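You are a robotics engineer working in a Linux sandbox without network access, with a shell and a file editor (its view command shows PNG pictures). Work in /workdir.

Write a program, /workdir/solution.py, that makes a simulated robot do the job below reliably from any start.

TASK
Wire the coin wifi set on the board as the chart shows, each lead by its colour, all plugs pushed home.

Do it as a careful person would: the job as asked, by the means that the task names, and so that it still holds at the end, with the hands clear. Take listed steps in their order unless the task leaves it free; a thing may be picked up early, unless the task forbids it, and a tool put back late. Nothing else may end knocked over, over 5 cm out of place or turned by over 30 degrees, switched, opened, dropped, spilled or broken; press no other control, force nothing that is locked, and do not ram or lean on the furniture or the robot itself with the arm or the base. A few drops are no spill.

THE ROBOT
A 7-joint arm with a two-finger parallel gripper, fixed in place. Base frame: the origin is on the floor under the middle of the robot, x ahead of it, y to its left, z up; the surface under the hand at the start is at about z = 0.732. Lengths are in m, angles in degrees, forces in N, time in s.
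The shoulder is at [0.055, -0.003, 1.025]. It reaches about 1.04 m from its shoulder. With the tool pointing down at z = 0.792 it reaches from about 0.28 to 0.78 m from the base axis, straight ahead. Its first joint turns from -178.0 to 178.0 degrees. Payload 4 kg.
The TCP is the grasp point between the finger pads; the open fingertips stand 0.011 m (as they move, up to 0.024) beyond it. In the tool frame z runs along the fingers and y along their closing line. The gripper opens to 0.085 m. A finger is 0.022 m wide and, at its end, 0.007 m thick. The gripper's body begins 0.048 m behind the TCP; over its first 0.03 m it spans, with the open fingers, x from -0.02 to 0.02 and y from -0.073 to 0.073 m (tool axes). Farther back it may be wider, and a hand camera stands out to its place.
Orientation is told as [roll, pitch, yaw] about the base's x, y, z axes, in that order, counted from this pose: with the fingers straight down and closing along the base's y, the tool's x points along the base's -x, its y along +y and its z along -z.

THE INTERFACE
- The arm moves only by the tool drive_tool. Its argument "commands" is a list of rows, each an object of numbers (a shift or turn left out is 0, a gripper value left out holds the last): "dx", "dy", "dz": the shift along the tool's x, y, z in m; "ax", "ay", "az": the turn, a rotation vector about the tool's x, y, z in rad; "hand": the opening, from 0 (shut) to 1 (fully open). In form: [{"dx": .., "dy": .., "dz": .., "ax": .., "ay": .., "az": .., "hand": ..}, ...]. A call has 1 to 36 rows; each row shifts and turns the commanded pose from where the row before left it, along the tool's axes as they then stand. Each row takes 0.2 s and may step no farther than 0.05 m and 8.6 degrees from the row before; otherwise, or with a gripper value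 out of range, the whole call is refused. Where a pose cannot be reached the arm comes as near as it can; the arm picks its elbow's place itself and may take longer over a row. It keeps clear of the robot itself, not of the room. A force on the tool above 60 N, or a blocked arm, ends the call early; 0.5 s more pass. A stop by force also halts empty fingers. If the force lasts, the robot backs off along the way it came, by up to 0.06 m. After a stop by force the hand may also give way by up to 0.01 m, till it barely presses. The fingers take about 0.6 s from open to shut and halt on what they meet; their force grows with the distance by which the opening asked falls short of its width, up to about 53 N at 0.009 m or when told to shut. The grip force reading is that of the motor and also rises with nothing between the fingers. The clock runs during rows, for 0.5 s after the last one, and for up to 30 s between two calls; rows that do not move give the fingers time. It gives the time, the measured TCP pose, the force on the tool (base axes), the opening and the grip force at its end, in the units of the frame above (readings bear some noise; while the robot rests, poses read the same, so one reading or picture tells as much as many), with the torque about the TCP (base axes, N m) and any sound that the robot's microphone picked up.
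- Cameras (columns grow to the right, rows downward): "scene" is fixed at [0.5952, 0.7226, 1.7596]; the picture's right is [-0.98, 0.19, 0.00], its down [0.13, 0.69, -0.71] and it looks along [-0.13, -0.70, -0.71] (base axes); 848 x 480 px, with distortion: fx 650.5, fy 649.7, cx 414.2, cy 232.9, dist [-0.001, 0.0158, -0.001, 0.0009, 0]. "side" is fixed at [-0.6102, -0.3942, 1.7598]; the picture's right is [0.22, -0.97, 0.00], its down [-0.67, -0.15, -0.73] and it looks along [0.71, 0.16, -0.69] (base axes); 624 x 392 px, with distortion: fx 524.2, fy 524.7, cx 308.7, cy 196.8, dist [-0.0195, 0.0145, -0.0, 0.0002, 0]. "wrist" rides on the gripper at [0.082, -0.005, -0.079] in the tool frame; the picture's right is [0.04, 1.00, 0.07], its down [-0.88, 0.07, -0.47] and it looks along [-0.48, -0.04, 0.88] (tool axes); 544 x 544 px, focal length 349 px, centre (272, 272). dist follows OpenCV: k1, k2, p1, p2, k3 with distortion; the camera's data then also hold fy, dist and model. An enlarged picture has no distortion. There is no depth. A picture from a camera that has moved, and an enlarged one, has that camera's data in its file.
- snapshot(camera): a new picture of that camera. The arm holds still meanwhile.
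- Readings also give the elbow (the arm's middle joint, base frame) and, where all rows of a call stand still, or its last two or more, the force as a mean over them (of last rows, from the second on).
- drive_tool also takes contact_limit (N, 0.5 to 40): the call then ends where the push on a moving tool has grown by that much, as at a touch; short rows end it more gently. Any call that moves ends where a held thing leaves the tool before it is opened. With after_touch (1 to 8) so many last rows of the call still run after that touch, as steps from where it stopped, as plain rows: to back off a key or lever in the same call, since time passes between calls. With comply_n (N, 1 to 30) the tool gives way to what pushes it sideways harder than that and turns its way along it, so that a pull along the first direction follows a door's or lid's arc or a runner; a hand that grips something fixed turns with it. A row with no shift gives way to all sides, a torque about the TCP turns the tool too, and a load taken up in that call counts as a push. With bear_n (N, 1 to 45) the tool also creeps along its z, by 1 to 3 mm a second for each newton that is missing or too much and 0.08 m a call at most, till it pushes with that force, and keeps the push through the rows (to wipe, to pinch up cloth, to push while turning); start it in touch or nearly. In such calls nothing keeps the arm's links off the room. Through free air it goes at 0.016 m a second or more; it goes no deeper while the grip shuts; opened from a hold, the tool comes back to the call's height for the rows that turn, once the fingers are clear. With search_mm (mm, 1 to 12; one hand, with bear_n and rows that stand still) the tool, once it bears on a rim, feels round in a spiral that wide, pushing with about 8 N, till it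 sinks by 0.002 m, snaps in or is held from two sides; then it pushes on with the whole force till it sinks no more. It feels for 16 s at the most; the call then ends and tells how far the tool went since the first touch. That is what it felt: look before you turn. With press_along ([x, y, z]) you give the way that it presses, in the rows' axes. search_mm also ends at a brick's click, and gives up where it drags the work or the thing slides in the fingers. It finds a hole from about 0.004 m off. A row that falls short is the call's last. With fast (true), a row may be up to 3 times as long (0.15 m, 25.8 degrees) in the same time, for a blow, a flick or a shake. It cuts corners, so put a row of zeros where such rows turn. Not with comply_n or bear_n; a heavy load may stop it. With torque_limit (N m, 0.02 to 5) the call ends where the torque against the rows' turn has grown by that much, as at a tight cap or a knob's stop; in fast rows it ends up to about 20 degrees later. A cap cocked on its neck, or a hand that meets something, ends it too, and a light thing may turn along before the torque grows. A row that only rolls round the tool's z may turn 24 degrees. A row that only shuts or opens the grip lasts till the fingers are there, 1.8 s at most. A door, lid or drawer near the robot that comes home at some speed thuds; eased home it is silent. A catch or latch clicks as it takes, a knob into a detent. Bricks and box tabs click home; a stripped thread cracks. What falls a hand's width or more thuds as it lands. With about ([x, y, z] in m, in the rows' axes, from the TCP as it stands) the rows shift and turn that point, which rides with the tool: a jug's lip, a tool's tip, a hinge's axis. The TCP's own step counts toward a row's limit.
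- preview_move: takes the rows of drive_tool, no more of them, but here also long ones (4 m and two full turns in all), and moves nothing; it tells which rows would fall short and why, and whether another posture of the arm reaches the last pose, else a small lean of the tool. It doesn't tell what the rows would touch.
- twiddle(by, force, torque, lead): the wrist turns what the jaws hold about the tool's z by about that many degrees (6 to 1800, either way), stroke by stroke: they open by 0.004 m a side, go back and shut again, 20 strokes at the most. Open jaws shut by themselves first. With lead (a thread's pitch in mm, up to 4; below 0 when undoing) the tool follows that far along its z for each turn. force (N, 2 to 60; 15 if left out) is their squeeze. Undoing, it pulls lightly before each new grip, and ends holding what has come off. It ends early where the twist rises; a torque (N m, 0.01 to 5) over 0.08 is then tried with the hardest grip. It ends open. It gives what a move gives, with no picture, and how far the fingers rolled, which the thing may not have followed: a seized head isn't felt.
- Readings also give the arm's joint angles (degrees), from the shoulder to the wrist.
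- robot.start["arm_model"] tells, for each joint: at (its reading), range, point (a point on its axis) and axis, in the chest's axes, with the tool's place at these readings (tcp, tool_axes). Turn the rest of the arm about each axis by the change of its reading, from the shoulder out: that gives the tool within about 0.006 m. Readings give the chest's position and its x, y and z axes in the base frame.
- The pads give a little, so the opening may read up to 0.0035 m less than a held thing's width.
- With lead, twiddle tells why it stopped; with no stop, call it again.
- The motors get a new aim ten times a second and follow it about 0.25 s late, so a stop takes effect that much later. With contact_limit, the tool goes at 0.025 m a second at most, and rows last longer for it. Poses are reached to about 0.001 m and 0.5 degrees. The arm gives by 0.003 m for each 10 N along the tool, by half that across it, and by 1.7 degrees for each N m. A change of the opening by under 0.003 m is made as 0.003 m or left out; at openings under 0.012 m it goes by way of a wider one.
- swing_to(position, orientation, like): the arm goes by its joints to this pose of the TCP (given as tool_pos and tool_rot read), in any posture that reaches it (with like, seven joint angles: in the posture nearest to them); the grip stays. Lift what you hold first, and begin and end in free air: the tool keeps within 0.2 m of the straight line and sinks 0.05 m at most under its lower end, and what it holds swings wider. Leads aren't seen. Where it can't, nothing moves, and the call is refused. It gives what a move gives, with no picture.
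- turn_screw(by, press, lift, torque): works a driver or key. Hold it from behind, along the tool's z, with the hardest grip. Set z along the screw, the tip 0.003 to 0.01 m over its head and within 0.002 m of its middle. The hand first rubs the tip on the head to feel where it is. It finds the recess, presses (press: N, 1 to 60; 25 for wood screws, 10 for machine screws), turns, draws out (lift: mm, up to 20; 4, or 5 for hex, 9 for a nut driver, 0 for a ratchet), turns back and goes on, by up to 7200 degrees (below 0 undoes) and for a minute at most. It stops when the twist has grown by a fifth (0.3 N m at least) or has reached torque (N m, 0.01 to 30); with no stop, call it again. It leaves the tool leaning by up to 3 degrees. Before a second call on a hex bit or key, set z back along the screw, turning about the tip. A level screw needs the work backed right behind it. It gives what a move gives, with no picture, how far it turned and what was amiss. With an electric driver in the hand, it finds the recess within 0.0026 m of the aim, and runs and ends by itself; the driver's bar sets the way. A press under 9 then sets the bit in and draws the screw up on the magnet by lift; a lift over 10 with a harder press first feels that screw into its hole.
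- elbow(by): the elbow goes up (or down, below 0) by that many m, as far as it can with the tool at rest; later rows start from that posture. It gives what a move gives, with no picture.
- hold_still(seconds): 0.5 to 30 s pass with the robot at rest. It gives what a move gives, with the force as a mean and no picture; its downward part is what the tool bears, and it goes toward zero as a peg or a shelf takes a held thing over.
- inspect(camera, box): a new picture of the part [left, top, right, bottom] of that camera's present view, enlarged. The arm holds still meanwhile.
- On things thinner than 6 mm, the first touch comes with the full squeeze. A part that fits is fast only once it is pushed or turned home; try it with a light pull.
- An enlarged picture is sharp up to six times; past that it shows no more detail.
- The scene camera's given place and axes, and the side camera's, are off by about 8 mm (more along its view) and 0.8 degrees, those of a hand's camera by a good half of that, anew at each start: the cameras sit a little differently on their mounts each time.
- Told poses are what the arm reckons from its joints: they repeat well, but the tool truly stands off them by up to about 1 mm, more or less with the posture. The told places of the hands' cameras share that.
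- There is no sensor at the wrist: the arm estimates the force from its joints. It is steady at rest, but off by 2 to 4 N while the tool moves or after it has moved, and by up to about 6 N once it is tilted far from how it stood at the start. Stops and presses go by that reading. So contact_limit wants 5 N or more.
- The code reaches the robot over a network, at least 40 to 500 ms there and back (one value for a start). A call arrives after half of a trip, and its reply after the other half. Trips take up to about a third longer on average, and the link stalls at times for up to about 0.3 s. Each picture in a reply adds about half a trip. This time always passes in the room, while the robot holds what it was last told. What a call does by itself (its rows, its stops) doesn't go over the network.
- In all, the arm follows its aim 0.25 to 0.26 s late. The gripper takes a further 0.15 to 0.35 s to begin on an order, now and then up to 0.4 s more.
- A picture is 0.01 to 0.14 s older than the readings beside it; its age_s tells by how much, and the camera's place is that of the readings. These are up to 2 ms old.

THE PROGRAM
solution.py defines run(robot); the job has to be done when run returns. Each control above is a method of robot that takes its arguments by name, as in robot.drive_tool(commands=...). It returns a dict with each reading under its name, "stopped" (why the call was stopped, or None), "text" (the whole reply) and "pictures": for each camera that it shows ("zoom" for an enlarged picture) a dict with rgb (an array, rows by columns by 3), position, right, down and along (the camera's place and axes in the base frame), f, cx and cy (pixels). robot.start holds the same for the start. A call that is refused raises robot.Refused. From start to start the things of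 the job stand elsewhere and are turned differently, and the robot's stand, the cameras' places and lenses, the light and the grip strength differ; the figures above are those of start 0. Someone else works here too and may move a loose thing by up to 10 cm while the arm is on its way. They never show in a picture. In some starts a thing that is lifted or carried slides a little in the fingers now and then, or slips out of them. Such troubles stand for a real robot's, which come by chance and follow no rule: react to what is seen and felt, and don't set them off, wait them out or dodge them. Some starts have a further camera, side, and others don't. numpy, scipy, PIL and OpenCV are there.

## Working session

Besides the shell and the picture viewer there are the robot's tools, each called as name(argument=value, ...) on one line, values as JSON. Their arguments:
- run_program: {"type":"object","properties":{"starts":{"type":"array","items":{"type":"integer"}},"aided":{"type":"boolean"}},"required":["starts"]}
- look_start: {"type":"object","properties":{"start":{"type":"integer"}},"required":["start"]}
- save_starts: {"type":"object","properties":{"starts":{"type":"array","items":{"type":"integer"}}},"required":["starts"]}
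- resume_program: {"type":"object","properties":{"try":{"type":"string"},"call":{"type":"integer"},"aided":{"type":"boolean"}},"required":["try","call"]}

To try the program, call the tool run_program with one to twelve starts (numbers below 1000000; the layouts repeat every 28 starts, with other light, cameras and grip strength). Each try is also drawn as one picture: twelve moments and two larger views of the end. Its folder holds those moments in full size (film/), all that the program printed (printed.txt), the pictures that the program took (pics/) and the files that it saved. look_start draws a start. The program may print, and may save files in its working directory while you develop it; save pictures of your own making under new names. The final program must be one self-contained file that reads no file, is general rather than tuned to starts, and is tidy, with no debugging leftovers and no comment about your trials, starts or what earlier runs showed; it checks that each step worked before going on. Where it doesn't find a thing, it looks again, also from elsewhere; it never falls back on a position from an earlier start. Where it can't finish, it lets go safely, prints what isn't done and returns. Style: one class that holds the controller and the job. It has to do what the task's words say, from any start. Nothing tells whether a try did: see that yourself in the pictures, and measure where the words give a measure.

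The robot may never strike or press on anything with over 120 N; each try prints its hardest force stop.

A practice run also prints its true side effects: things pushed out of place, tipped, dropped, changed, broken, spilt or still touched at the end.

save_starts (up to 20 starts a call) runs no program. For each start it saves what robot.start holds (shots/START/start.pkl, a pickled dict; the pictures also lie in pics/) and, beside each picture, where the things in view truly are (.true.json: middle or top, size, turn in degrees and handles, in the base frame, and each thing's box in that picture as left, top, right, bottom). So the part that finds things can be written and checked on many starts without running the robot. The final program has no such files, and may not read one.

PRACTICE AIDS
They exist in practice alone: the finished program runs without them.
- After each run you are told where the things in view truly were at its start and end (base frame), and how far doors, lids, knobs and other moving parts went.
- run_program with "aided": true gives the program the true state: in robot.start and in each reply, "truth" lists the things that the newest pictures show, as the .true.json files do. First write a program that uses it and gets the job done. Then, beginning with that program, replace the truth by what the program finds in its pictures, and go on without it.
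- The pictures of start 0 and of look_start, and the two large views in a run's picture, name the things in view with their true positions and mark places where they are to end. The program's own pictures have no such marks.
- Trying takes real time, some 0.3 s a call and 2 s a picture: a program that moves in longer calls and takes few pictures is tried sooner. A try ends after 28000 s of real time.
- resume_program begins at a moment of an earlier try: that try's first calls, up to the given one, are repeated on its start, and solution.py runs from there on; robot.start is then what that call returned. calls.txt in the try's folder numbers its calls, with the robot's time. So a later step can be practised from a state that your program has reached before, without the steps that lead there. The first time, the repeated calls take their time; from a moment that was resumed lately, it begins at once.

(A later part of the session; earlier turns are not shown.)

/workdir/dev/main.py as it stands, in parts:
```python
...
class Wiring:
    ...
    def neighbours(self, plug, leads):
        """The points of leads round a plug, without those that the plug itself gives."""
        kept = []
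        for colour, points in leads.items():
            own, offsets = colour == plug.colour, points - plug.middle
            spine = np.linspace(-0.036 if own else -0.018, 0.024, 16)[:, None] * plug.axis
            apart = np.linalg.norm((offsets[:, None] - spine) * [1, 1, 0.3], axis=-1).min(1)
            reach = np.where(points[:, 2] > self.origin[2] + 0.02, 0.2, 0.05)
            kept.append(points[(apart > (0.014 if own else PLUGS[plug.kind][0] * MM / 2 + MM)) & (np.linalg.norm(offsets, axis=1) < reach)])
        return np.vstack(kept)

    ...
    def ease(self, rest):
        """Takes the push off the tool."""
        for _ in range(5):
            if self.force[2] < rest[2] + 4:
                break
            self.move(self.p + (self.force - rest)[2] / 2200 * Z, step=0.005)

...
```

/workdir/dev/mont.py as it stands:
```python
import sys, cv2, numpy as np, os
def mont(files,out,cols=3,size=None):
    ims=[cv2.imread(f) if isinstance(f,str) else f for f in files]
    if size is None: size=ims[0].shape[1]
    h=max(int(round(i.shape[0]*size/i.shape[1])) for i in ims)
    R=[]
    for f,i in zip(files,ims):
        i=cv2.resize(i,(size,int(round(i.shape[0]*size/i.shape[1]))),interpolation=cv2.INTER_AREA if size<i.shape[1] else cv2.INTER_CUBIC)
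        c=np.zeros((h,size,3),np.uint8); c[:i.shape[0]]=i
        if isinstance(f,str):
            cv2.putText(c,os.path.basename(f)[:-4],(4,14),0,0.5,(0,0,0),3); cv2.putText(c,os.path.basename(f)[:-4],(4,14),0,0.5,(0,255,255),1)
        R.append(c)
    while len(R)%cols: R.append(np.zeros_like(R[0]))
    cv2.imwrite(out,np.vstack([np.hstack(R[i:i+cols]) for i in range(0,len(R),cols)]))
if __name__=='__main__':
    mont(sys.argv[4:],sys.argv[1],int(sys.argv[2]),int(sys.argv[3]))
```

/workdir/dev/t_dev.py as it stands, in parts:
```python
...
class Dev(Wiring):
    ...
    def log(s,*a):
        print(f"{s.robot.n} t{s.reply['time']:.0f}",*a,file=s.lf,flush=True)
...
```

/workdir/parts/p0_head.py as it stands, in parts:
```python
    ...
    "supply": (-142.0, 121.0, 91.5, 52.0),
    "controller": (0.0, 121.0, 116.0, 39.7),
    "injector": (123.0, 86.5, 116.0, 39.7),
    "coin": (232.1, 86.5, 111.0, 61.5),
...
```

run_program(starts=[0,1,3,4,5,12,15,20], aided=true)

```text
start 0: the program ran to its end; ended at 1922 s after 1263 calls; force stops 7, the hardest at 91 N; side effects: wifi orange lead b on the floor; picture: runs/009_start0/film.png
truly, at the start (base frame, m): blue lead middle [0.397, -0.276, 0.735]; blue plug middle [0.537, -0.098, 0.742], turned -39.0 degrees; blue plug middle [0.254, -0.453, 0.738], turned 144.0 degrees; red lead middle [0.546, -0.087, 0.735]; red plug middle [0.635, 0.01, 0.738], turned -42.0 degrees; red plug middle [0.458, -0.184, 0.738], turned 138.0 degrees; yellow lead middle [0.318, -0.443, 0.736]; yellow plug middle [0.33, -0.278, 0.739], turned 24.0 degrees; yellow plug middle [0.254, -0.607, 0.738], turned 159.0 degrees; orange lead middle [0.436, -0.097, 0.735]; orange plug middle [0.552, 0.038, 0.738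], turned -29.0 degrees; orange plug middle [0.366, -0.248, 0.738], turned -178.0 degrees; white lead middle [0.172, -0.357, 0.735]; white plug middle [0.282, -0.297, 0.737], turned -88.0 degrees; white plug middle [0.102, -0.462, 0.736], turned 155.0 degrees; green lead middle [0.427, 0.016, 0.735]
truly, at the end (base frame, m): blue lead middle [0.613, -0.151, 0.822]; blue plug middle [0.69, -0.025, 0.783], turned 57.0 degrees; blue plug middle [0.534, -0.251, 0.782], turned 57.0 degrees; red lead middle [0.656, -0.101, 0.858]; red plug middle [0.656, -0.079, 0.785], turned 64.0 degrees; red plug middle [0.623, -0.139, 0.795], turned 60.0 degrees; yellow lead middle [0.383, -0.483, 0.868]; yellow plug middle [0.435, -0.407, 0.782], turned 57.0 degrees; yellow plug middle [0.329, -0.569, 0.787], turned 57.0 degrees; orange lead middle [0.324, -0.157, 0.019]; orange plug middle [0.179, -0.108, 0.052], turned -66.0 degrees; orange plug middle [0.44, -0.096, 0.008], turned 0.0 degrees; white lead middle [0.593, -0.24, 0.851]; white plug middle [0.601, -0.173, 0.795], turned -123.0 degrees; white plug middle [0.568, -0.289, 0.785], turned 57.0 degrees; green lead middle [0.49, -0.314, 0.847]
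seated 14 pops 1

start 1: the program ran to its end; ended at 3913 s after 2704 calls; force stops 1, the hardest at 66 N; side effects: none; picture: runs/009_start1/film.png
truly, at the start (base frame, m): blue lead middle [0.421, -0.289, 0.732]; blue plug middle [0.46, -0.095, 0.735], turned 21.0 degrees; blue plug middle [0.299, -0.471, 0.734], turned 152.0 degrees; red lead middle [0.494, -0.126, 0.733]; red plug middle [0.543, -0.006, 0.733], turned -34.0 degrees; red plug middle [0.491, -0.253, 0.734], turned -170.0 degrees; yellow lead middle [0.268, -0.56, 0.731]; yellow plug middle [0.361, -0.411, 0.734], turned -17.0 degrees; yellow plug middle [0.201, -0.721, 0.734], turned 167.0 degrees; orange lead middle [0.449, -0.159, 0.731]; orange plug middle [0.579, -0.027, 0.733], turned -43.0 degrees; orange plug middle [0.316, -0.287, 0.733], turned 137.0 degrees; white lead middle [0.191, -0.548, 0.731]; white plug middle [0.28, -0.456, 0.732], turned -58.0 degrees; white plug middle [0.159, -0.664, 0.732], turned -174.0 degrees; green lead middle [0.418, -0.159, 0.733]
truly, at the end (base frame, m): blue lead middle [0.55, -0.225, 0.797]; blue plug middle [0.536, -0.233, 0.755], turned 1.0 degrees; blue plug middle [0.659, -0.116, 0.778], turned 57.0 degrees; red lead middle [0.518, -0.215, 0.77]; red plug middle [0.517, -0.106, 0.737], turned 42.0 degrees; red plug middle [0.47, -0.323, 0.782], turned 139.0 degrees; yellow lead middle [0.343, -0.587, 0.82]; yellow plug middle [0.4, -0.492, 0.776], turned 57.0 degrees; yellow plug middle [0.293, -0.654, 0.782], turned 56.0 degrees; orange lead middle [0.473, -0.365, 0.805]; orange plug middle [0.451, -0.499, 0.778], turned 163.0 degrees; orange plug middle [0.546, -0.294, 0.789], turned 102.0 degrees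; white lead middle [0.536, -0.251, 0.792]; white plug middle [0.568, -0.261, 0.789], turned -124.0 degrees; white plug middle [0.466, -0.302, 0.739], turned -69.0 degrees; green lead middle [0.529, -0.242, 0.799]
seated 7 pops 0

start 3: the program ran to its end; ended at 1057 s after 883 calls; force stops 0; side effects: none; picture: runs/009_start3/film.png
truly, at the start (base frame, m): blue lead middle [0.333, -0.449, 0.733]; blue plug middle [0.445, -0.256, 0.735], turned -39.0 degrees; blue plug middle [0.168, -0.579, 0.736], turned 90.0 degrees; red lead middle [0.444, -0.359, 0.732]; red plug middle [0.541, -0.271, 0.735], turned -43.0 degrees; red plug middle [0.367, -0.461, 0.735], turned 151.0 degrees; yellow lead middle [0.287, -0.518, 0.734]; yellow plug middle [0.328, -0.362, 0.735], turned 1.0 degrees; yellow plug middle [0.169, -0.635, 0.736], turned 110.0 degrees; orange lead middle [0.419, -0.218, 0.734]; orange plug middle [0.556, -0.093, 0.736], turned -59.0 degrees; orange plug middle [0.287, -0.347, 0.735], turned 118.0 degrees; white lead middle [0.134, -0.526, 0.732]; white plug middle [0.217, -0.435, 0.734], turned -54.0 degrees; white plug middle [0.093, -0.641, 0.733], turned 143.0 degrees; green lead middle [0.453, -0.168, 0.733]
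truly, at the end (base frame, m): blue lead middle [0.556, -0.353, 0.831]; blue plug middle [0.469, -0.451, 0.779], turned 42.0 degrees; blue plug middle [0.678, -0.275, 0.781], turned 42.0 degrees; red lead middle [0.589, -0.346, 0.851]; red plug middle [0.584, -0.366, 0.792], turned 14.0 degrees; red plug middle [0.63, -0.318, 0.783], turned 28.0 degrees; yellow lead middle [0.281, -0.637, 0.855]; yellow plug middle [0.33, -0.575, 0.779], turned 42.0 degrees; yellow plug middle [0.185, -0.703, 0.785], turned 42.0 degrees; orange lead middle [0.454, -0.519, 0.865]; orange plug middle [0.521, -0.421, 0.793], turned 46.0 degrees; orange plug middle [0.378, -0.597, 0.781], turned -34.0 degrees; white lead middle [0.528, -0.448, 0.853]; white plug middle [0.553, -0.394, 0.793], turned 42.0 degrees; white plug middle [0.492, -0.495, 0.782], turned 42.0 degrees; green lead middle [0.41, -0.519, 0.846]
seated 14 pops 0

start 4: the program ran to its end; ended at 2025 s after 1553 calls; force stops 2, the hardest at 80 N; side effects: none; picture: runs/009_start4/film.png
truly, at the start (base frame, m): blue lead middle [0.31, -0.526, 0.731]; blue plug middle [0.483, -0.404, 0.734], turned -21.0 degrees; blue plug middle [0.148, -0.669, 0.734], turned 141.0 degrees; red lead middle [0.452, -0.32, 0.733]; red plug middle [0.577, -0.285, 0.734], turned -78.0 degrees; red plug middle [0.336, -0.372, 0.733], turned 108.0 degrees; yellow lead middle [0.237, -0.547, 0.732]; yellow plug middle [0.406, -0.502, 0.734], turned -74.0 degrees; yellow plug middle [0.087, -0.634, 0.734], turned 124.0 degrees; orange lead middle [0.443, -0.353, 0.731]; orange plug middle [0.581, -0.23, 0.733], turned -48.0 degrees; orange plug middle [0.305, -0.476, 0.733], turned 132.0 degrees;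 white lead middle [0.12, -0.569, 0.731]; white plug middle [0.225, -0.495, 0.732], turned -49.0 degrees; white plug middle [0.008, -0.632, 0.732], turned 120.0 degrees; green lead middle [0.454, -0.269, 0.731]
truly, at the end (base frame, m): blue lead middle [0.562, -0.453, 0.802]; blue plug middle [0.441, -0.553, 0.775], turned 39.0 degrees; blue plug middle [0.659, -0.387, 0.777], turned 39.0 degrees; red lead middle [0.645, -0.413, 0.786]; red plug middle [0.72, -0.46, 0.764], turned -133.0 degrees; red plug middle [0.612, -0.425, 0.779], turned -76.0 degrees; yellow lead middle [0.249, -0.737, 0.84]; yellow plug middle [0.299, -0.668, 0.775], turned -141.0 degrees; yellow plug middle [0.148, -0.79, 0.781], turned 39.0 degrees; orange lead middle [0.327, -0.565, 0.777]; orange plug middle [0.344, -0.691, 0.778], turned 42.0 degrees; orange plug middle [0.327, -0.416, 0.734], turned -34.0 degrees; white lead middle [0.514, -0.563, 0.843]; white plug middle [0.529, -0.498, 0.788], turned 39.0 degrees; white plug middle [0.467, -0.603, 0.78], turned 40.0 degrees; green lead middle [0.323, -0.605, 0.797]
seated 12 pops 2

start 5: the program ran to its end; ended at 2918 s after 2027 calls; force stops 0; side effects: none; picture: runs/009_start5/film.png
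truly, at the start (base frame, m): blue lead middle [0.368, -0.463, 0.74]; blue plug middle [0.504, -0.285, 0.742], turned -29.0 degrees; blue plug middle [0.208, -0.624, 0.74], turned 132.0 degrees; red lead middle [0.51, -0.344, 0.74]; red plug middle [0.617, -0.328, 0.74], turned -41.0 degrees; red plug middle [0.387, -0.369, 0.74], turned 107.0 degrees; yellow lead middle [0.152, -0.622, 0.739]; yellow plug middle [0.256, -0.478, 0.74], turned -34.0 degrees; yellow plug middle [0.046, -0.764, 0.74], turned 141.0 degrees; orange lead middle [0.426, -0.318, 0.737]; orange plug middle [0.598, -0.256, 0.74], turned -76.0 degrees; orange plug middle [0.27, -0.409, 0.74], turned 123.0 degrees; white lead middle [0.102, -0.612, 0.737]; white plug middle [0.206, -0.537, 0.739], turned -44.0 degrees; white plug middle [-0.019, -0.656, 0.738], turned 105.0 degrees; green lead middle [0.452, -0.262, 0.738]
truly, at the end (base frame, m): blue lead middle [0.391, -0.485, 0.739]; blue plug middle [0.588, -0.374, 0.753], turned -64.0 degrees; blue plug middle [0.211, -0.62, 0.74], turned 132.0 degrees; red lead middle [0.594, -0.431, 0.83]; red plug middle [0.626, -0.395, 0.787], turned -129.0 degrees; red plug middle [0.575, -0.439, 0.797], turned 48.0 degrees; yellow lead middle [0.225, -0.705, 0.856]; yellow plug middle [0.307, -0.628, 0.783], turned -143.0 degrees; yellow plug middle [0.152, -0.744, 0.789], turned -142.0 degrees; orange lead middle [0.562, -0.422, 0.815]; orange plug middle [0.521, -0.357, 0.743], turned -174.0 degrees; orange plug middle [0.51, -0.488, 0.797], turned 36.0 degrees; white lead middle [0.481, -0.464, 0.802]; white plug middle [0.542, -0.464, 0.797], turned 36.0 degrees; white plug middle [0.408, -0.403, 0.747], turned 18.0 degrees; green lead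 middle [0.489, -0.473, 0.807]
seated 8 pops 0

start 12: the program ran to its end; ended at 1976 s after 1570 calls; force stops 2, the hardest at 81 N; side effects: none; picture: runs/009_start12/film.png
truly, at the start (base frame, m): blue lead middle [0.497, -0.043, 0.731]; blue plug middle [0.563, 0.164, 0.734], turned -28.0 degrees; blue plug middle [0.44, -0.259, 0.734], turned 170.0 degrees; red lead middle [0.478, 0.028, 0.731]; red plug middle [0.46, 0.154, 0.733], turned -18.0 degrees; red plug middle [0.515, -0.098, 0.733], turned -167.0 degrees; yellow lead middle [0.394, -0.309, 0.73]; yellow plug middle [0.424, -0.137, 0.734], turned -3.0 degrees; yellow plug middle [0.358, -0.482, 0.734], turned 173.0 degrees; orange lead middle [0.389, 0.018, 0.73]; orange plug middle [0.433, 0.197, 0.733], turned -7.0 degrees; orange plug middle [0.344, -0.162, 0.733], turned 170.0 degrees; white lead middle [0.391, -0.378, 0.732]; white plug middle [0.373, -0.249, 0.733], turned -3.0 degrees; white plug middle [0.41, -0.506, 0.732], turned -174.0 degrees; green lead middle [0.385, 0.107, 0.731]
truly, at the end (base frame, m): blue lead middle [0.616, 0.026, 0.832]; blue plug middle [0.643, 0.17, 0.779], turned 76.0 degrees; blue plug middle [0.567, -0.092, 0.777], turned 77.0 degrees; red lead middle [0.627, 0.054, 0.842]; red plug middle [0.616, 0.042, 0.79], turned 58.0 degrees; red plug middle [0.627, 0.108, 0.781], turned -175.0 degrees; yellow lead middle [0.515, -0.351, 0.853]; yellow plug middle [0.522, -0.273, 0.777], turned 76.0 degrees; yellow plug middle [0.474, -0.46, 0.783], turned 76.0 degrees; orange lead middle [0.546, -0.13, 0.811]; orange plug middle [0.575, -0.265, 0.78], turned 78.0 degrees; orange plug middle [0.594, -0.038, 0.792], turned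 122.0 degrees; white lead middle [0.645, -0.068, 0.814]; white plug middle [0.605, 0.002, 0.791], turned 77.0 degrees; white plug middle [0.696, -0.157, 0.743], turned 170.0 degrees; green lead middle [0.53, -0.181, 0.837]
seated 13 pops 0

start 15: the program ran to its end; ended at 2465 s after 1412 calls; force stops 0; side effects: none; picture: runs/009_start15/film.png
truly, at the start (base frame, m): blue lead middle [0.47, -0.252, 0.729]; blue plug middle [0.57, -0.064, 0.731], turned -13.0 degrees; blue plug middle [0.296, -0.382, 0.731], turned 114.0 degrees; red lead middle [0.628, -0.077, 0.728]; red plug middle [0.672, 0.032, 0.73], turned 20.0 degrees; red plug middle [0.56, -0.187, 0.73], turned 152.0 degrees; yellow lead middle [0.435, -0.244, 0.73]; yellow plug middle [0.459, -0.076, 0.732], turned 0.0 degrees; yellow plug middle [0.354, -0.399, 0.731], turned 145.0 degrees; orange lead middle [0.532, -0.032, 0.729]; orange plug middle [0.618, 0.128, 0.731], turned -47.0 degrees; orange plug middle [0.411, -0.135, 0.73], turned 81.0 degrees; white lead middle [0.444, -0.337, 0.728]; white plug middle [0.534, -0.242, 0.729], turned -44.0 degrees; white plug middle [0.377, -0.445, 0.729], turned 158.0 degrees; green lead middle [0.561, 0.029, 0.728]
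truly, at the end (base frame, m): blue lead middle [0.683, -0.095, 0.788]; blue plug middle [0.776, 0.014, 0.776], turned 57.0 degrees; blue plug middle [0.619, -0.21, 0.774], turned 57.0 degrees; red lead middle [0.706, -0.08, 0.801]; red plug middle [0.741, -0.04, 0.778], turned 35.0 degrees; red plug middle [0.708, -0.098, 0.789], turned 87.0 degrees; yellow lead middle [0.467, -0.422, 0.837]; yellow plug middle [0.518, -0.366, 0.775], turned -123.0 degrees; yellow plug middle [0.412, -0.527, 0.78], turned 57.0 degrees; orange lead middle [0.603, -0.244, 0.806]; orange plug middle [0.571, -0.374, 0.776], turned 94.0 degrees; orange plug middle [0.663, -0.168, 0.789], turned 25.0 degrees; white lead middle [0.616, -0.256, 0.821]; white plug middle [0.602, -0.294, 0.775], turned -155.0 degrees; white plug middle [0.653, -0.248, 0.778], turned 56.0 degrees; green lead middle [0.552, -0.262, 0.781]
seated 13 pops 0

start 20: the program ran to its end; ended at 2317 s after 1549 calls; force stops 0; side effects: none; picture: runs/009_start20/film.png
truly, at the start (base frame, m): blue lead middle [0.532, -0.358, 0.732]; blue plug middle [0.693, -0.204, 0.731], turned -47.0 degrees; blue plug middle [0.435, -0.536, 0.767], turned 178.0 degrees; red lead middle [0.553, -0.318, 0.728]; red plug middle [0.616, -0.203, 0.73], turned -30.0 degrees; red plug middle [0.493, -0.435, 0.73], turned 151.0 degrees; yellow lead middle [0.32, -0.528, 0.728]; yellow plug middle [0.433, -0.392, 0.731], turned -47.0 degrees; yellow plug middle [0.2, -0.658, 0.731], turned 128.0 degrees; orange lead middle [0.548, -0.272, 0.728]; orange plug middle [0.637, -0.118, 0.73], turned -36.0 degrees; orange plug middle [0.404, -0.361, 0.73], turned 85.0 degrees; white lead middle [0.312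, -0.515, 0.729]; white plug middle [0.438, -0.479, 0.73], turned -76.0 degrees; white plug middle [0.192, -0.56, 0.729], turned 115.0 degrees; green lead middle [0.456, -0.156, 0.726]
truly, at the end (base frame, m): blue lead middle [0.588, -0.379, 0.773]; blue plug middle [0.732, -0.289, 0.775], turned 44.0 degrees; blue plug middle [0.406, -0.491, 0.732], turned 139.0 degrees; red lead middle [0.646, -0.369, 0.84]; red plug middle [0.639, -0.382, 0.786], turned 10.0 degrees; red plug middle [0.687, -0.331, 0.777], turned 14.0 degrees; yellow lead middle [0.336, -0.66, 0.856]; yellow plug middle [0.393, -0.595, 0.773], turned 43.0 degrees; yellow plug middle [0.25, -0.727, 0.778], turned 44.0 degrees; orange lead middle [0.514, -0.505, 0.794]; orange plug middle [0.44, -0.615, 0.774], turned 107.0 degrees; orange plug middle [0.581, -0.437, 0.786], turned 53.0 degrees; white lead middle [0.581, -0.421, 0.792]; white plug middle [0.61, -0.409, 0.786], turned 44.0 degrees; white plug middle [0.557, -0.462, 0.743], turned -147.0 degrees; green lead middle [0.475, -0.434, 0.804]
seated 11 pops 0
```

```bash
cd /workdir; for d in runs/009_*; do echo "== $d"; grep -E "SEATED|SETBACK|END|pop|STOP|Trace" $d/log.txt | sed -E 's/ t[0-9]+//; s/SEATED /+/; s/SETBACK /!/; s/its plug did not lie.*/lie/; s/the plug //; s/STOP drive_tool stopped in row [0-9]+: (.{18}).*/STOP \1/; s/controller/c/; s/injector/i/; s/supply/s/' | tr '\n' ';'; echo; done
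```

```text
== runs/009_start0
138 STOP it sank and bears ;142 +c 5V;176 !white is not properly in the fingers;219 STOP it sank and bears ;223 +s 5V;282 STOP it sank and bears ;286 STOP it sank and bears ;290 +s 12VB;335 STOP it sank and bears ;339 +i 12V;387 STOP it sank and bears ;391 +s 12VA;438 STOP it sank and bears ;443 +router 12V;515 STOP it sank and bears ;526 STOP it sank and bears ;530 STOP the force on the t;530 +c LAN;533 STOP the force on the t;535 STOP the force on the t;539 STOP the force on the t;541 STOP the force on the t;545 STOP the force on the t;547 heard drive_tool pop, thud, thud, thud;568 !green lie;612 STOP it sank and bears ;616 +i DATA;668 STOP it sank and bears ;672 +c COIN;708 !purple something lies under the fingers;752 STOP it sank and bears ;756 STOP it sank and bears ;762 STOP it sank and bears ;771 STOP it sank and bears ;782 !purple did not go in;828 STOP it sank and bears ;832 +coin PULSE;886 STOP it sank and bears ;890 +i OUT;927 !yellow lie;962 !yellow lie;998 !yellow lie;1053 STOP it sank and bears ;1057 +router LAN;1091 !blue lie;1136 STOP it sank and bears ;1140 +c WAN;1175 !yellow lie;1222 STOP it sank and bears ;1226 +aerial LAN;1228 STOP swing_to the force on the tool passed its limit at 70 N (the readings are from after the stop); the commanded pose is now the measured one [-23.0, 39.1, -9.5, 87.4, 34.2, 60.5, -31.6];1263 END 14 wall 2648 cpu 87 MB 288;
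== runs/009_start1
139 !white did not go in;181 !white is not properly in the fingers;238 STOP it sank and bears ;242 +s 5V;277 !white lie;339 STOP it sank and bears ;344 +s 12VB;420 !orange did not go in;476 STOP it sank and bears ;481 +i 12V;557 STOP it sank and bears ;572 STOP it sank and bears ;584 !red did not go in;661 !red did not go in;768 !red did not go in;841 !green lie;913 !green lie;978 !green something lies under the fingers;1036 STOP the held thing lef;1052 STOP it sank and bears ;1064 !purple did not go in;1148 STOP it sank and bears ;1152 +c COIN;1206 !purple lie;1279 STOP it sank and bears ;1283 STOP the force on the t;1302 !purple did not go in;1359 !yellow lie;1410 STOP it sank and bears ;1414 +aerial LAN;1451 !yellow lie;1487 !yellow lie;1541 STOP it sank and bears ;1545 +router LAN;1582 !blue is not properly in the fingers;1615 !blue lie;1677 !blue lie;1741 !white lie;1778 !white lie;1815 !white lie;1927 !red did not go in;2020 !red did not go in;2104 STOP it sank and bears ;2115 STOP it sank and bears ;2128 !red did not go in;2196 !green is not properly in the fingers;2253 !green has moved;2312 !green has moved;2349 !purple is not properly in the fingers;2400 STOP the held thing lef;2429 !purple did not go in;2467 !purple is not properly in the fingers;2513 STOP it sank and bears ;2517 +i OUT;2568 !blue lie;2617 !blue lie;2667 !blue lie;2704 END 7 wall 6098 cpu 224 MB 294;
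== runs/009_start12
110 STOP it sank and bears ;114 +s 5V;150 !white lie;187 !white lie;224 !white lie;280 STOP it sank and bears ;284 +s 12VB;329 STOP it sank and bears ;333 +i 12V;379 STOP it sank and bears ;383 +s 12VA;415 !red has moved;474 STOP it sank and bears ;477 STOP the held thing lef;494 !red did not go in;540 STOP it sank and bears ;544 +router 12V;586 STOP it sank and bears ;590 +i DATA;622 !green lie;659 !green is not properly in the fingers;699 !green is not properly in the fingers;776 STOP it sank and bears ;780 +coin PULSE;813 !purple lie;882 STOP it sank and bears ;886 +c COIN;937 STOP it sank and bears ;941 +aerial LAN;986 STOP it sank and bears ;992 +i OUT;1101 STOP it sank and bears ;1105 +router LAN;1141 !blue lie;1178 !blue lie;1213 !blue lie;1289 !white did not go in;1324 !white lie;1364 !white is not properly in the fingers;1400 !green lie;1431 !green has moved;1478 STOP it sank and bears ;1482 STOP the force on the t;1482 +c LAN;1529 STOP it sank and bears ;1533 STOP the force on the t;1533 +c WAN;1570 END 13 wall 2049 cpu 122 MB 290;
== runs/009_start15
131 STOP it sank and bears ;144 !white did not go in;192 STOP it sank and bears ;196 +c 5V;234 !white is not properly in the fingers;267 !white lie;317 STOP it sank and bears ;322 +s 12VB;371 STOP it sank and bears ;376 +i 12V;424 STOP it sank and bears ;433 STOP the arm was blocke;435 STOP the held thing lef;438 !red did not go in;488 STOP it sank and bears ;494 STOP it sank and bears ;523 !red did not go in;569 STOP it sank and bears ;573 +s 12VA;619 STOP it sank and bears ;623 +router 12V;670 STOP it sank and bears ;674 STOP it sank and bears ;678 +c LAN;725 STOP it sank and bears ;729 +i DATA;782 STOP it sank and bears ;787 +coin PULSE;848 STOP it sank and bears ;860 STOP it sank and bears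 ;874 !purple did not go in;947 STOP it sank and bears ;951 +c COIN;1031 STOP it sank and bears ;1035 +aerial LAN;1070 !yellow lie;1115 STOP it sank and bears ;1119 STOP it sank and bears ;1123 +i OUT;1179 STOP it sank and bears ;1190 STOP it sank and bears ;1195 +router LAN;1243 STOP it sank and bears ;1253 STOP it sank and bears ;1264 STOP it sank and bears ;1269 +c WAN;1304 !white lie;1339 !white lie;1375 !white lie;1412 END 13 wall 2762 cpu 107 MB 292;
== runs/009_start20
155 !white did not go in;214 STOP it sank and bears ;219 +s 5V;256 !white lie;289 !white has moved;343 STOP it sank and bears ;348 STOP it sank and bears ;353 +s 12VB;400 STOP it sank and bears ;405 STOP it sank and bears ;409 +i 12V;455 STOP it sank and bears ;460 +s 12VA;508 STOP it sank and bears ;512 STOP it sank and bears ;517 +router 12V;593 STOP it sank and bears ;598 +c LAN;631 !green lie;667 !green lie;702 !green lie;759 STOP it sank and bears ;764 +c COIN;810 STOP it sank and bears ;820 STOP the held thing lef;826 !purple did not go in;869 STOP it sank and bears ;874 +coin PULSE;930 STOP it sank and bears ;935 +aerial LAN;977 STOP it sank and bears ;981 +i OUT;1034 STOP it sank and bears ;1039 +router LAN;1075 !blue lie;1111 !blue lie;1147 !blue lie;1183 !white lie;1250 !white lie;1303 !white lie;1338 !green lie;1373 !green lie;1405 !green lie;1441 !blue lie;1477 !blue lie;1512 !blue lie;1549 END 11 wall 1956 cpu 127 MB 287;
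== runs/009_start3
111 STOP it sank and bears ;115 +s 5V;154 STOP it sank and bears ;159 +c 5V;250 STOP it sank and bears ;255 +s 12VB;329 STOP it sank and bears ;333 +i 12V;381 STOP it sank and bears ;386 +s 12VA;432 STOP it sank and bears ;437 +router 12V;484 STOP it sank and bears ;488 +c LAN;534 STOP it sank and bears ;538 +i DATA;581 STOP it sank and bears ;586 +c COIN;635 STOP it sank and bears ;640 +coin PULSE;688 STOP it sank and bears ;692 +i OUT;741 STOP it sank and bears ;745 +aerial LAN;793 STOP it sank and bears ;797 +c WAN;842 STOP it sank and bears ;846 +router LAN;883 END 14 wall 958 cpu 63 MB 283;
== runs/009_start4
108 STOP it sank and bears ;112 +s 5V;154 STOP it sank and bears ;194 !white did not go in;229 !white lie;268 STOP the held thing lef;270 !white is not properly in the fingers;321 STOP it sank and bears ;325 +s 12VB;371 STOP it sank and bears ;375 +i 12V;421 STOP it sank and bears ;426 +s 12VA;481 !red lie;533 !red lie;574 heard drive_tool pop;576 !red lie;623 STOP it sank and bears ;628 +i DATA;662 !green is not properly in the fingers;700 !green is not properly in the fingers;735 !green is not properly in the fingers;814 STOP it sank and bears ;818 +c COIN;865 STOP it sank and bears ;870 +coin PULSE;921 !yellow lie;971 STOP it sank and bears ;975 +aerial LAN;1010 !yellow lie;1052 STOP it sank and bears ;1064 STOP it sank and bears ;1069 +i OUT;1124 STOP it sank and bears ;1129 +router LAN;1174 STOP it sank and bears ;1178 STOP the force on the t;1178 +c WAN;1181 STOP the force on the t;1183 heard drive_tool pop;1242 !white lie;1292 !white lie;1344 !white lie;1403 STOP it sank and bears ;1407 +router 12V;1440 !green lie;1477 !green is not properly in the fingers;1515 !green is not properly in the fingers;1553 END 12 wall 1798 cpu 113 MB 286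;
== runs/009_start5
115 STOP it sank and bears ;120 +s 5V;156 !white is not properly in the fingers;192 !white is not properly in the fingers;231 !white is not properly in the fingers;286 STOP it sank and bears ;290 +s 12VB;326 !orange something lies under the fingers;365 !orange something lies under the fingers;403 !orange something lies under the fingers;449 !red lie;519 STOP it sank and bears ;524 +s 12VA;560 !red something lies under the fingers;599 !red something lies under the fingers;648 STOP it sank and bears ;653 +c LAN;689 !green is not properly in the fingers;727 !green is not properly in the fingers;767 !green is not properly in the fingers;824 STOP it sank and bears ;829 +c COIN;868 !purple is not properly in the fingers;916 STOP it sank and bears ;952 !purple did not go in;1014 !purple lie;1070 STOP it sank and bears ;1075 +i OUT;1122 STOP it sank and bears ;1127 +aerial LAN;1175 !blue lie;1223 !blue lie;1271 !blue lie;1303 !white lie;1339 !white lie;1375 !white lie;1439 !orange lie;1474 !orange lie;1510 !orange lie;1550 !red is not properly in the fingers;1597 STOP it sank and bears ;1601 +router 12V;1640 !green is not properly in the fingers;1679 !green is not properly in the fingers;1709 !green has moved;1751 !purple lie;1794 !purple lie;1844 !purple lie;1893 !blue lie;1941 !blue lie;1989 !blue lie;2027 END 8 wall 2519 cpu 179 MB 290;
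```

```bash
cd /workdir && cat > lg <<'E'
#!/bin/bash
# lg run from to
awk -v a=$2 -v b=$3 '$1+0>=a && $1+0<=b' /workdir/runs/$1/log.txt | grep -v "STOP drive_tool stopped in row [0-9]*: it sank" | sed -E 's/ t[0-9]+//; s/ +/ /g; s/\[ /[/g; s/\. / /g; s/stopped in row//; s/; the commanded pose is now the measured one//; s/ \(the readings are from after the stop\)//; s/ \(1 is at the shoulder\)//' | cut -c1-${4:-190}
E
chmod +x lg; for r in 5 4 12 15 1 0; do echo == $r; grep -B7 "not properly\|under the fingers" runs/009_start$r/log.txt | grep -E " (measure|plan|grip) " | sed -E 's/ t[0-9]+//; s/ +/ /g; s/\[ /[/g; s/TRUE.*//; s/rolls.*cam//; s/(measure|plan|grip) //' | awk '/^[0-9]+ (white|orange|red|green|purple|yellow|blue)/{printf "\n"}{printf "%s | ", $0}' | cut -c1-250 | awk 'NR%2==0'; done
```

```text
== 5
142 white usb-c [-18.5 -140.8 12. ] yaw -69 pitch -31 roll 49 fit 0.74  | 143 controller 5V 39 cost 1.95 slant 60 clutter 0.2 open 23 room 6.2 edge False  B yz 0.43 | 154 w 14.4 gap 12.0 dp [-0.1 -0.3 0.8] [0.3 1.3 1. ] | 
214 white usb-c [-18.2 -140.7 12.1] yaw -69 pitch -30 roll 50 fit 0.65  | 215 controller 5V 39 cost 1.87 slant 60 clutter 0.0 open 23 room 6.4 edge False  B yz 0.43 | 229 w 14.4 gap 12.0 dp [-0.2 -0.2 0.6] [0.3 -0.1 2.4] | 
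349 orange barrel [-342.2 -187.6 5.7] yaw -152 pitch -1 roll -14 fit 0.64  | 350 injector 12V 94 cost 1.28 slant 50 clutter 1.1 open 20 room 1.5 edge False  B yz 0.00 | 
546 red barrel [-243.8 -76.4 8. ] yaw -177 pitch -16 roll -5 fit 0.49  | 547 router 12V 32 cost 3.94 slant 70 clutter 3.3 open 20 room -1.3 edge False  B yz -0.48 | 
675 green rj45 [-61.2 -173.7 9.7] yaw -23 pitch -6 roll 28 fit 0.77 [1.0] | 676 injector DATA 41 cost 1.42 slant 45 clutter 0.1 open 28 room 5.6 edge False  B yz 0.00 | 687 w 18.4 gap 14.7 dp [-0. -0. 0.] [3.5 2.3 2.7] | 
749 green rj45 [-60.9 -173.5 9.4] yaw -25 pitch -5 roll 26 fit 0.82 [3.0] | 750 injector DATA 35 cost 1.08 slant 50 clutter 0.0 open 27 room 5.3 edge False  B yz 0.00 | 765 w 18.0 gap 14.7 dp [0.5 0.3 0.6] [1.6 1.3 1.9] | 
1532 red barrel [-147.2 -113.3 9.2] yaw -133 pitch -21 roll -0 fit 0.75  | 1533 router 12V 84 cost 3.27 slant 60 clutter 3.1 open 20 room 1.9 edge False  B yz -0.47 | 1548 w 0.0 gap 10.8 dp [0.9 -0.1 0.6] [-1.4 -1.5 -2.2] | 
1662 green rj45 [-166.1 -97.7 19.5] yaw -78 pitch -41 roll 18 fit 0.81 [1.0] | 1663 injector DATA 99 cost 2.47 slant 40 clutter 1.2 open 27 room 19.8 edge False  B yz 0.00 | 1677 w 18.0 gap 14.7 dp [0.4 0.6 0.3] [1.2 0. -0.3] | 
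== 4
252 white usb-c [300.4 -190.4 6.7] yaw -24 pitch -79 roll 3 fit 0.36 [1.3] | 253 controller 5V 6 cost 0.68 slant 35 clutter 0.0 open 22 room 2.2 edge False  B yz 0.00 | 268 w 0.0 gap 11.5 dp [0.8 0.1 -1.7] [-1.4 0. 0.5] | 
684 green rj45 [-59.8 -126.3 16.8] yaw -124 pitch -34 roll -41 fit 0.64 [1.0] | 685 controller LAN 39 cost 1.20 slant 45 clutter 0.0 open 26 room 9.8 edge False  B yz -0.41 | 698 w 17.3 gap 14.1 dp [-0.4 -0.1 -0.2] [1.1 1.9 -0.5] | 
1463 green rj45 [158.2 -67. 40.3] yaw 35 pitch -18 roll -17 fit 0.67 [0.1] | 1464 controller LAN 23 cost 3.26 slant 45 clutter 2.3 open 26 room 4.5 edge False  B yz 0.00 | 1475 w 16.9 gap 14.1 dp [0.5 -0.7 -0.6] [1.3 2.7 -1.1] | 
== 12
644 green rj45 [99.1 -165.9 13.2] yaw -49 pitch -17 roll -40 fit 0.89 [0.0] | 645 controller LAN 2 cost 3.69 slant 45 clutter 0.4 open 25 room 0.8 edge True  B yz 0.48 | 657 w 16.6 gap 12.0 dp [-0. -1.2 -0.9] [-0.5 -1.3 1.6] | 
1347 white usb-c [160.2 -145.5 9.1] yaw -13 pitch -79 roll 5 fit 0.39 [1.3] | 1348 controller 5V 74 cost 0.24 slant 45 clutter 0.0 open 21 room 1.9 edge False  B yz 0.08 | 1362 w 0.0 gap 12.2 dp [0.2 -0.2 -0.2] [-1.6 -0.2 0.2] | 
== 15
218 white usb-a [11.7 -77.4 15.9] yaw -133 pitch -46 roll -2 fit 0.64  | 219 supply 5V 19 cost 1.13 slant 50 clutter 0.0 open 27 room 9.5 edge False  B yz -0.35 | 232 w 18.0 gap 15.7 dp [-0.2 -0.7 -0.1] [0.6 -0.1 2.1] | 
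== 1
162 white usb-c [79.3 -125.4 8.1] yaw -174 pitch 1 roll -55 fit 0.64  | 163 controller 5V 16 cost 3.83 slant 60 clutter 2.5 open 19 room -2.4 edge False  B yz -0.50 | 179 w 0.0 gap 11.7 dp [-0.5 -0.7 5.6] [1.6 0.3 4.2] | 
1567 blue rj45 [-118.4 -72.4 20.5] yaw -144 pitch -42 roll -27 fit 0.77  | 1568 controller WAN 46 cost 1.74 slant 50 clutter 0.7 open 19 room 2.5 edge False  B yz -0.45 | 1580 w 0.0 gap 14.4 dp [-0.3 1.2 0.8] [2.4 1.9 6.6] | 2183 controller LAN 52 co
2451 purple jack [222.6 -9.5 66.7] yaw -59 pitch -17 roll 4 fit 0.77 [0.0] | 2452 coin PULSE 94 cost 1.70 slant 75 clutter 1.0 open 15 room 7.0 edge False  B yz 0.00 | 2465 w 1.5 gap 9.6 dp [0.5 -0.2 0.2] [3.2 0.4 1. ] | 
== 0
164 white usb-a [-1.1 -124.9 14.1] yaw -45 pitch -22 roll 3 fit 0.53  | 165 supply 5V 47 cost 0.35 slant 55 clutter 0.2 open 25 room 14.6 edge False  B yz 0.00 | 174 w 10.0 gap 15.7 dp [0. 0.5 1.3] [-1.9 0.2 2.8] | 
```

```bash
cd /workdir && ./lg 009_start12 115 224 170; echo; ./lg 009_start20 600 702 170; echo;  ./lg 009_start5 1128 1223 170; echo; ./lg 009_start0 891 962 170
```

```text
127 survey 3 white usb-c [-42.3 -276.1 5.4] yaw -79 pitch -68 score 0.81
136 measure white usb-c [-43.6 -276.6 3.2] yaw -86 pitch -61 roll 6 fit 0.26 [0.3]
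147 pinch cost -1.2 w 0.0 [146 -48.1 54.5] span 0.29 goal [-61.6 -133 3.9] -55 3.0
150 SETBACK white its plug did not lie so that it could be taken
164 survey 3 white usb-c [22 -162.9 6 ] yaw -55 pitch -80 score 0.83
173 measure white usb-c [21.3 -164 6.1] yaw 81 pitch -89 roll 1 fit 0.35 [0.2]
184 pinch cost -0.9 w 0.0 [134.2 -49.7 42.1] span 0.278 goal [-222.7 -133 3.9] -125 3.0
187 SETBACK white its plug did not lie so that it could be taken
201 survey 3 white usb-c [21.8 -163.4 6.6] yaw -125 pitch -82 score 0.83
210 measure white usb-c [20.4 -163.2 10.6] yaw -18 pitch -77 roll 12 fit 0.26 [1.2]
221 pinch cost -1.4 w 0.0 [153.8 -45.9 42.2] span 0.297 goal [-61.6 -133 3.9] -55 3.1
224 SETBACK white its plug did not lie so that it could be taken

611 survey 3 green rj45 [-163.7 -97.4 15.1] yaw -151 pitch -15 score 0.94
620 measure green rj45 [-163.2 -97.6 13 ] yaw -151 pitch -23 roll -65 fit 0.74 [0.0]
620 plan injector DATA 0 NONE best 9.0
628 pinch cost 1.1 w 2.4 [-134.1 -79.4 32.2] span 0.039 goal [88.7 -156.6 5.7] -55 2.1
631 SETBACK green its plug did not lie so that it could be taken
644 survey 3 green rj45 [64.4 -137.8 16.4] yaw -28 pitch -12 score 0.92
653 measure green rj45 [64.3 -137.4 11.2] yaw -26 pitch -16 roll 65 fit 0.86 [0.0]
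653 plan injector DATA 0 NONE best 9.0
664 pinch cost 0.3 w 2.4 [31.9 -122.2 24.8] span 0.038 goal [-88.4 -156.6 5.7] -125 1.1
667 SETBACK green its plug did not lie so that it could be taken
680 survey 3 green rj45 [-86.6 -155.6 15.2] yaw -104 pitch -12 score 0.96
689 measure green rj45 [-87.5 -155.2 13.2] yaw -106 pitch -23 roll 66 fit 0.83 [0.0]
689 plan injector DATA 0 NONE best 9.0
699 pinch cost 0.3 w 2.8 [-79 -124.9 30.5] span 0.036 goal [88.7 -156.6 5.7] -55 2.6
702 SETBACK green its plug did not lie so that it could be taken

1148 survey 5 blue rj45 [213.9 -96.1 7.5] yaw 3 pitch 10 score 0.99 | blue rj45 [-229.7 -62.4 23.1] yaw 170 pitch 12 score 0.99
1157 measure blue rj45 [-230.8 -62.1 18.5] yaw 168 pitch 2 roll 3 fit 0.75 TRUE err [-0.2 1 -0.5] yaw 0.0 tilt 1.4 (91) [11.1, 9.5]
1157 plan router LAN 0 NONE best 9.0
1167 measure blue rj45 [213.1 -95.9 6.2] yaw 5 pitch -0 roll 2 fit 0.79 TRUE err [-1.7 0.3 0.3] yaw 0.1 tilt -0.1 (90) [11.1, 9.5]
1167 plan router LAN 0 NONE best 9.0
1168 preview would fall short: row 29, 30, 31, 32, 33, 34 (row 29: joint 4 at its end; short by 0.03 m and 6.0 degrees; no clear posture reaches the last pose from here; 
1169 preview would fall short: row 29, 30, 31, 32, 33, 34 (row 29: joint 4 at its end; short by 0.03 m and 6.0 degrees; no clear posture reaches the last pose from here; 
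1170 preview would fall short: row 31, 32, 33, 34 (row 31: joint 4 at its end; short by 0.021 m and 4.0 degrees; no clear posture reaches the last pose from here; it does
1171 preview would fall short: row 31, 32, 33, 34 (row 31: joint 4 at its end; short by 0.021 m and 4.0 degrees; no clear posture reaches the last pose from here; it does
1172 preview would fall short: row 31, 32, 33, 34 (row 31: joint 4 at its end; short by 0.021 m and 5.0 degrees; no clear posture reaches the last pose from here; it does
1173 preview would fall short: row 31, 32, 33, 34 (row 31: joint 4 at its end; short by 0.021 m and 5.0 degrees; no clear posture reaches the last pose from here; it does
1174 preview would fall short: row 27, 28, 29, 30, 31, 32, 33, 34 (row 27: joint 4 at its end; short by 0.011 m and 3.0 degrees; no clear posture reaches the last pose fr
1175 preview would fall short: row 27, 28, 29, 30, 31, 32, 33, 34 (row 27: joint 4 at its end; short by 0.011 m and 3.0 degrees; no clear posture reaches the last pose fr
1175 SETBACK blue its plug did not lie so that it could be taken
1196 survey 5 blue rj45 [214 -96.2 7.2] yaw 4 pitch 9 score 0.99 | blue rj45 [-230.2 -62 20.5] yaw 169 pitch 9 score 0.96
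1205 measure blue rj45 [-230.9 -62.1 17.7] yaw 168 pitch 3 roll 3 fit 0.71 TRUE err [-0.2 1 -1.2] yaw -0.0 tilt 1.6 (91) [12.1, 10.5]
1205 plan router LAN 0 NONE best 9.0
1215 measure blue rj45 [213.2 -96.2 6.4] yaw 4 pitch 0 roll -0 fit 0.83 TRUE err [-1.6 0 0.4] yaw 0.0 tilt 0.1 (90) [12.1, 10.5]
1215 plan router LAN 0 NONE best 9.0
1216 preview would fall short: row 28, 29, 30, 31, 32, 33, 34 (row 28: joint 4 at its end; short by 0.007 m and 1.0 degrees; no clear posture reaches the last pose from h
1217 preview would fall short: row 28, 29, 30, 31, 32, 33, 34 (row 28: joint 4 at its end; short by 0.007 m and 1.0 degrees; no clear posture reaches the last pose from h
1218 preview would fall short: row 27, 28, 29, 30, 31, 32, 33, 34 (row 27: joint 4 at its end; short by 0.015 m and 4.0 degrees; no clear posture reaches the last pose fr
1219 preview would fall short: row 27, 28, 29, 30, 31, 32, 33, 34 (row 27: joint 4 at its end; short by 0.015 m and 4.0 degrees; no clear posture reaches the last pose fr
1220 preview would fall short: row 31, 32, 33, 34 (row 31: joint 4 at its end; short by 0.028 m and 5.0 degrees; no clear posture reaches the last pose from here; it does
1221 preview would fall short: row 31, 32, 33, 34 (row 31: joint 4 at its end; short by 0.028 m and 5.0 degrees; no clear posture reaches the last pose from here; it does
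1222 preview would fall short: row 31, 32, 33, 34 (row 31: joint 4 at its end; short by 0.026 m and 6.0 degrees; no clear posture reaches the last pose from here; it does
1223 preview would fall short: row 31, 32, 33, 34 (row 31: joint 4 at its end; short by 0.026 m and 6.0 degrees; no clear posture reaches the last pose from here; it does
1223 SETBACK blue its plug did not lie so that it could be taken

903 survey 3 yellow rj45 [399.1 -91.2 12 ] yaw -10 pitch -0 score 0.91
912 measure yellow rj45 [398.3 -91.2 9.7] yaw -10 pitch -9 roll 81 fit 0.62 TRUE err [-0.3 0.2 -0.4] yaw 90.0 tilt -0.4 (81) [0.0]
912 plan aerial LAN 0 NONE best 9.0
924 pinch cost 1.2 w 12.4 [384.8 -89.9 6.5] span 0.014 goal [276.7 -220 6 ] -55 0.1
927 SETBACK yellow its plug did not lie so that it could be taken
940 survey 3 yellow rj45 [282.5 -227.8 10.3] yaw -80 pitch -2 score 0.99
949 measure yellow rj45 [281.8 -226.8 9.4] yaw -82 pitch -9 roll 81 fit 0.73 TRUE err [-0.9 -0.2 -0.7] yaw 90.4 tilt 0.2 (81) [0.0]
949 plan aerial LAN 0 NONE best 9.0
959 pinch cost 0.2 w 1.9 [277.9 -188.1 15.7] span 0.039 goal [340.8 -168.8 6 ] -35 0.7
962 SETBACK yellow its plug did not lie so that it could be taken
```

```bash
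cd /workdir
python3 dev/mont.py pics/a.png 3 520 runs/009_start12/0127_survey.jpg runs/009_start20/0644_survey.jpg runs/009_start5/1148_survey.jpg runs/009_start0/0531_seated.jpg runs/009_start1/0585_setback.jpg runs/009_start15/1305_setback.jpg 2>&1 | tail -1; ls runs/009_start0/05[0-9]*.jpg runs/009_start1/05[3-9]*.jpg runs/009_start15/1[23]*.jpg | sed 's/.*start//' | tr '\n' ' '; ./lg 009_start0 490 547 230
```

```text
0/0502_pre.jpg 0/0507_hand.jpg 0/0511_hand.jpg 0/0531_seated.jpg 0/0549_survey.jpg 0/0558_measure.jpg 0/0569_setback.jpg 0/0581_survey.jpg 0/0590_measure.jpg 0/0596_pre.jpg 1/0532_measure.jpg 1/0540_pre.jpg 1/0545_hand.jpg 1/0550_hand.jpg 1/0585_setback.jpg 1/0598_survey.jpg 15/1208_survey.jpg 15/1217_measure.jpg 15/1227_pre.jpg 15/1234_hand.jpg 15/1238_hand.jpg 15/1270_seated.jpg 15/1282_survey.jpg 15/1291_measure.jpg 15/1305_setback.jpg 15/1317_survey.jpg 15/1326_measure.jpg 15/1340_setback.jpg 15/1352_survey.jpg 15/1361_measure.jpg 15/1376_setback.jpg 493 measure green rj45 [-87.6 -289.5 6.8] yaw -19 pitch -0 roll 0 fit 0.80 [3.5, 2.0]
494 plan controller LAN 19 cost 1.47 slant 50 clutter 0.0 open 24 room 1.9 edge False rolls [50.3 -0.3] swerve 0 cam B yz 0.00
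502 pre 0.85 [-0.7 0 -0 ] [7 48.1 0.2 105.5 21.2 63 15.2]
506 grip w 14.9 gap 15.0 dp [-0.2 0.2 -0.6] [-2.4 -0.1 2.5]
507 hand 0.68 w 14.9 [-0 0.1 -0.5] [-0 0.1 0 ] [8 52 1 105 22 60 14.] [-2.4 -0.1 2.5]
511 hand 0.45 w 14.9 [-0 0.5 -0.3] [-0 -0.1 -0 ] [-8 46 34 139 19 -54 -30.] [-3.1 -1 0.1]
515 search depth 6.5 [0.6 -1.4 0.2] [-1.9 -3.1 -11.8] {'mean force': [-3.63, -0.22, 10.59], "joints allow a turn about the tool's z of": [290.0, -300.0], 'the tool went since the first touch': [-0.0023, 0.0038, -0.0109], ' 2': 'it
519 search depth 9.7 [0.3 -0.6 6.7] [0.6 0.2 -3 ] {'mean force': [-1.47, -2.89, 7.31], "joints allow a turn about the tool's z of": [290.0, -300.0], 'the tool went since the first touch': [0.0002, -0.0006, -0.0021]} None
526 heard drive_tool snap
526 search depth 13.4 [0.7 -2.8 1.3] [-0.2 -0.1 -18.8] {'mean force': [-4.39, 1.09, 11.27], "joints allow a turn about the tool's z of": [290.0, -300.0], 'the tool went since the first touch': [0.0, 0.0013, -0.0146], ' 2': 'it san
530 STOP drive_tool  3: the force on the tool passed its limit at 75 N [-23.1, 14.4, 9.8, 131.5, 45.6, -0.6, -46.6]
530 SEATED controller LAN
533 STOP drive_tool  1: the force on the tool passed its limit at 73 N [-34.4, 14.1, -1.9, 129.9, 46.9, 1.6, -47.0]
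535 STOP drive_tool  1: the force on the tool passed its limit at 81 N [-44.6, 14.5, -12.4, 128.9, 45.4, 2.9, -44.4]
539 STOP drive_tool  2: the force on the tool passed its limit at 74 N [-55.1, 17.8, -29.9, 119.5, 39.2, 20.5, -39.6]
541 STOP drive_tool  2: the force on the tool passed its limit at 78 N [-50.7, 20.3, -28.6, 110.8, 32.0, 33.2, -33.3]
545 STOP drive_tool  3: the force on the tool passed its limit at 91 N [-43.0, 19.5, -24.1, 112.9, 38.6, 34.3, -43.2]
547 heard drive_tool pop, thud, thud, thud
```

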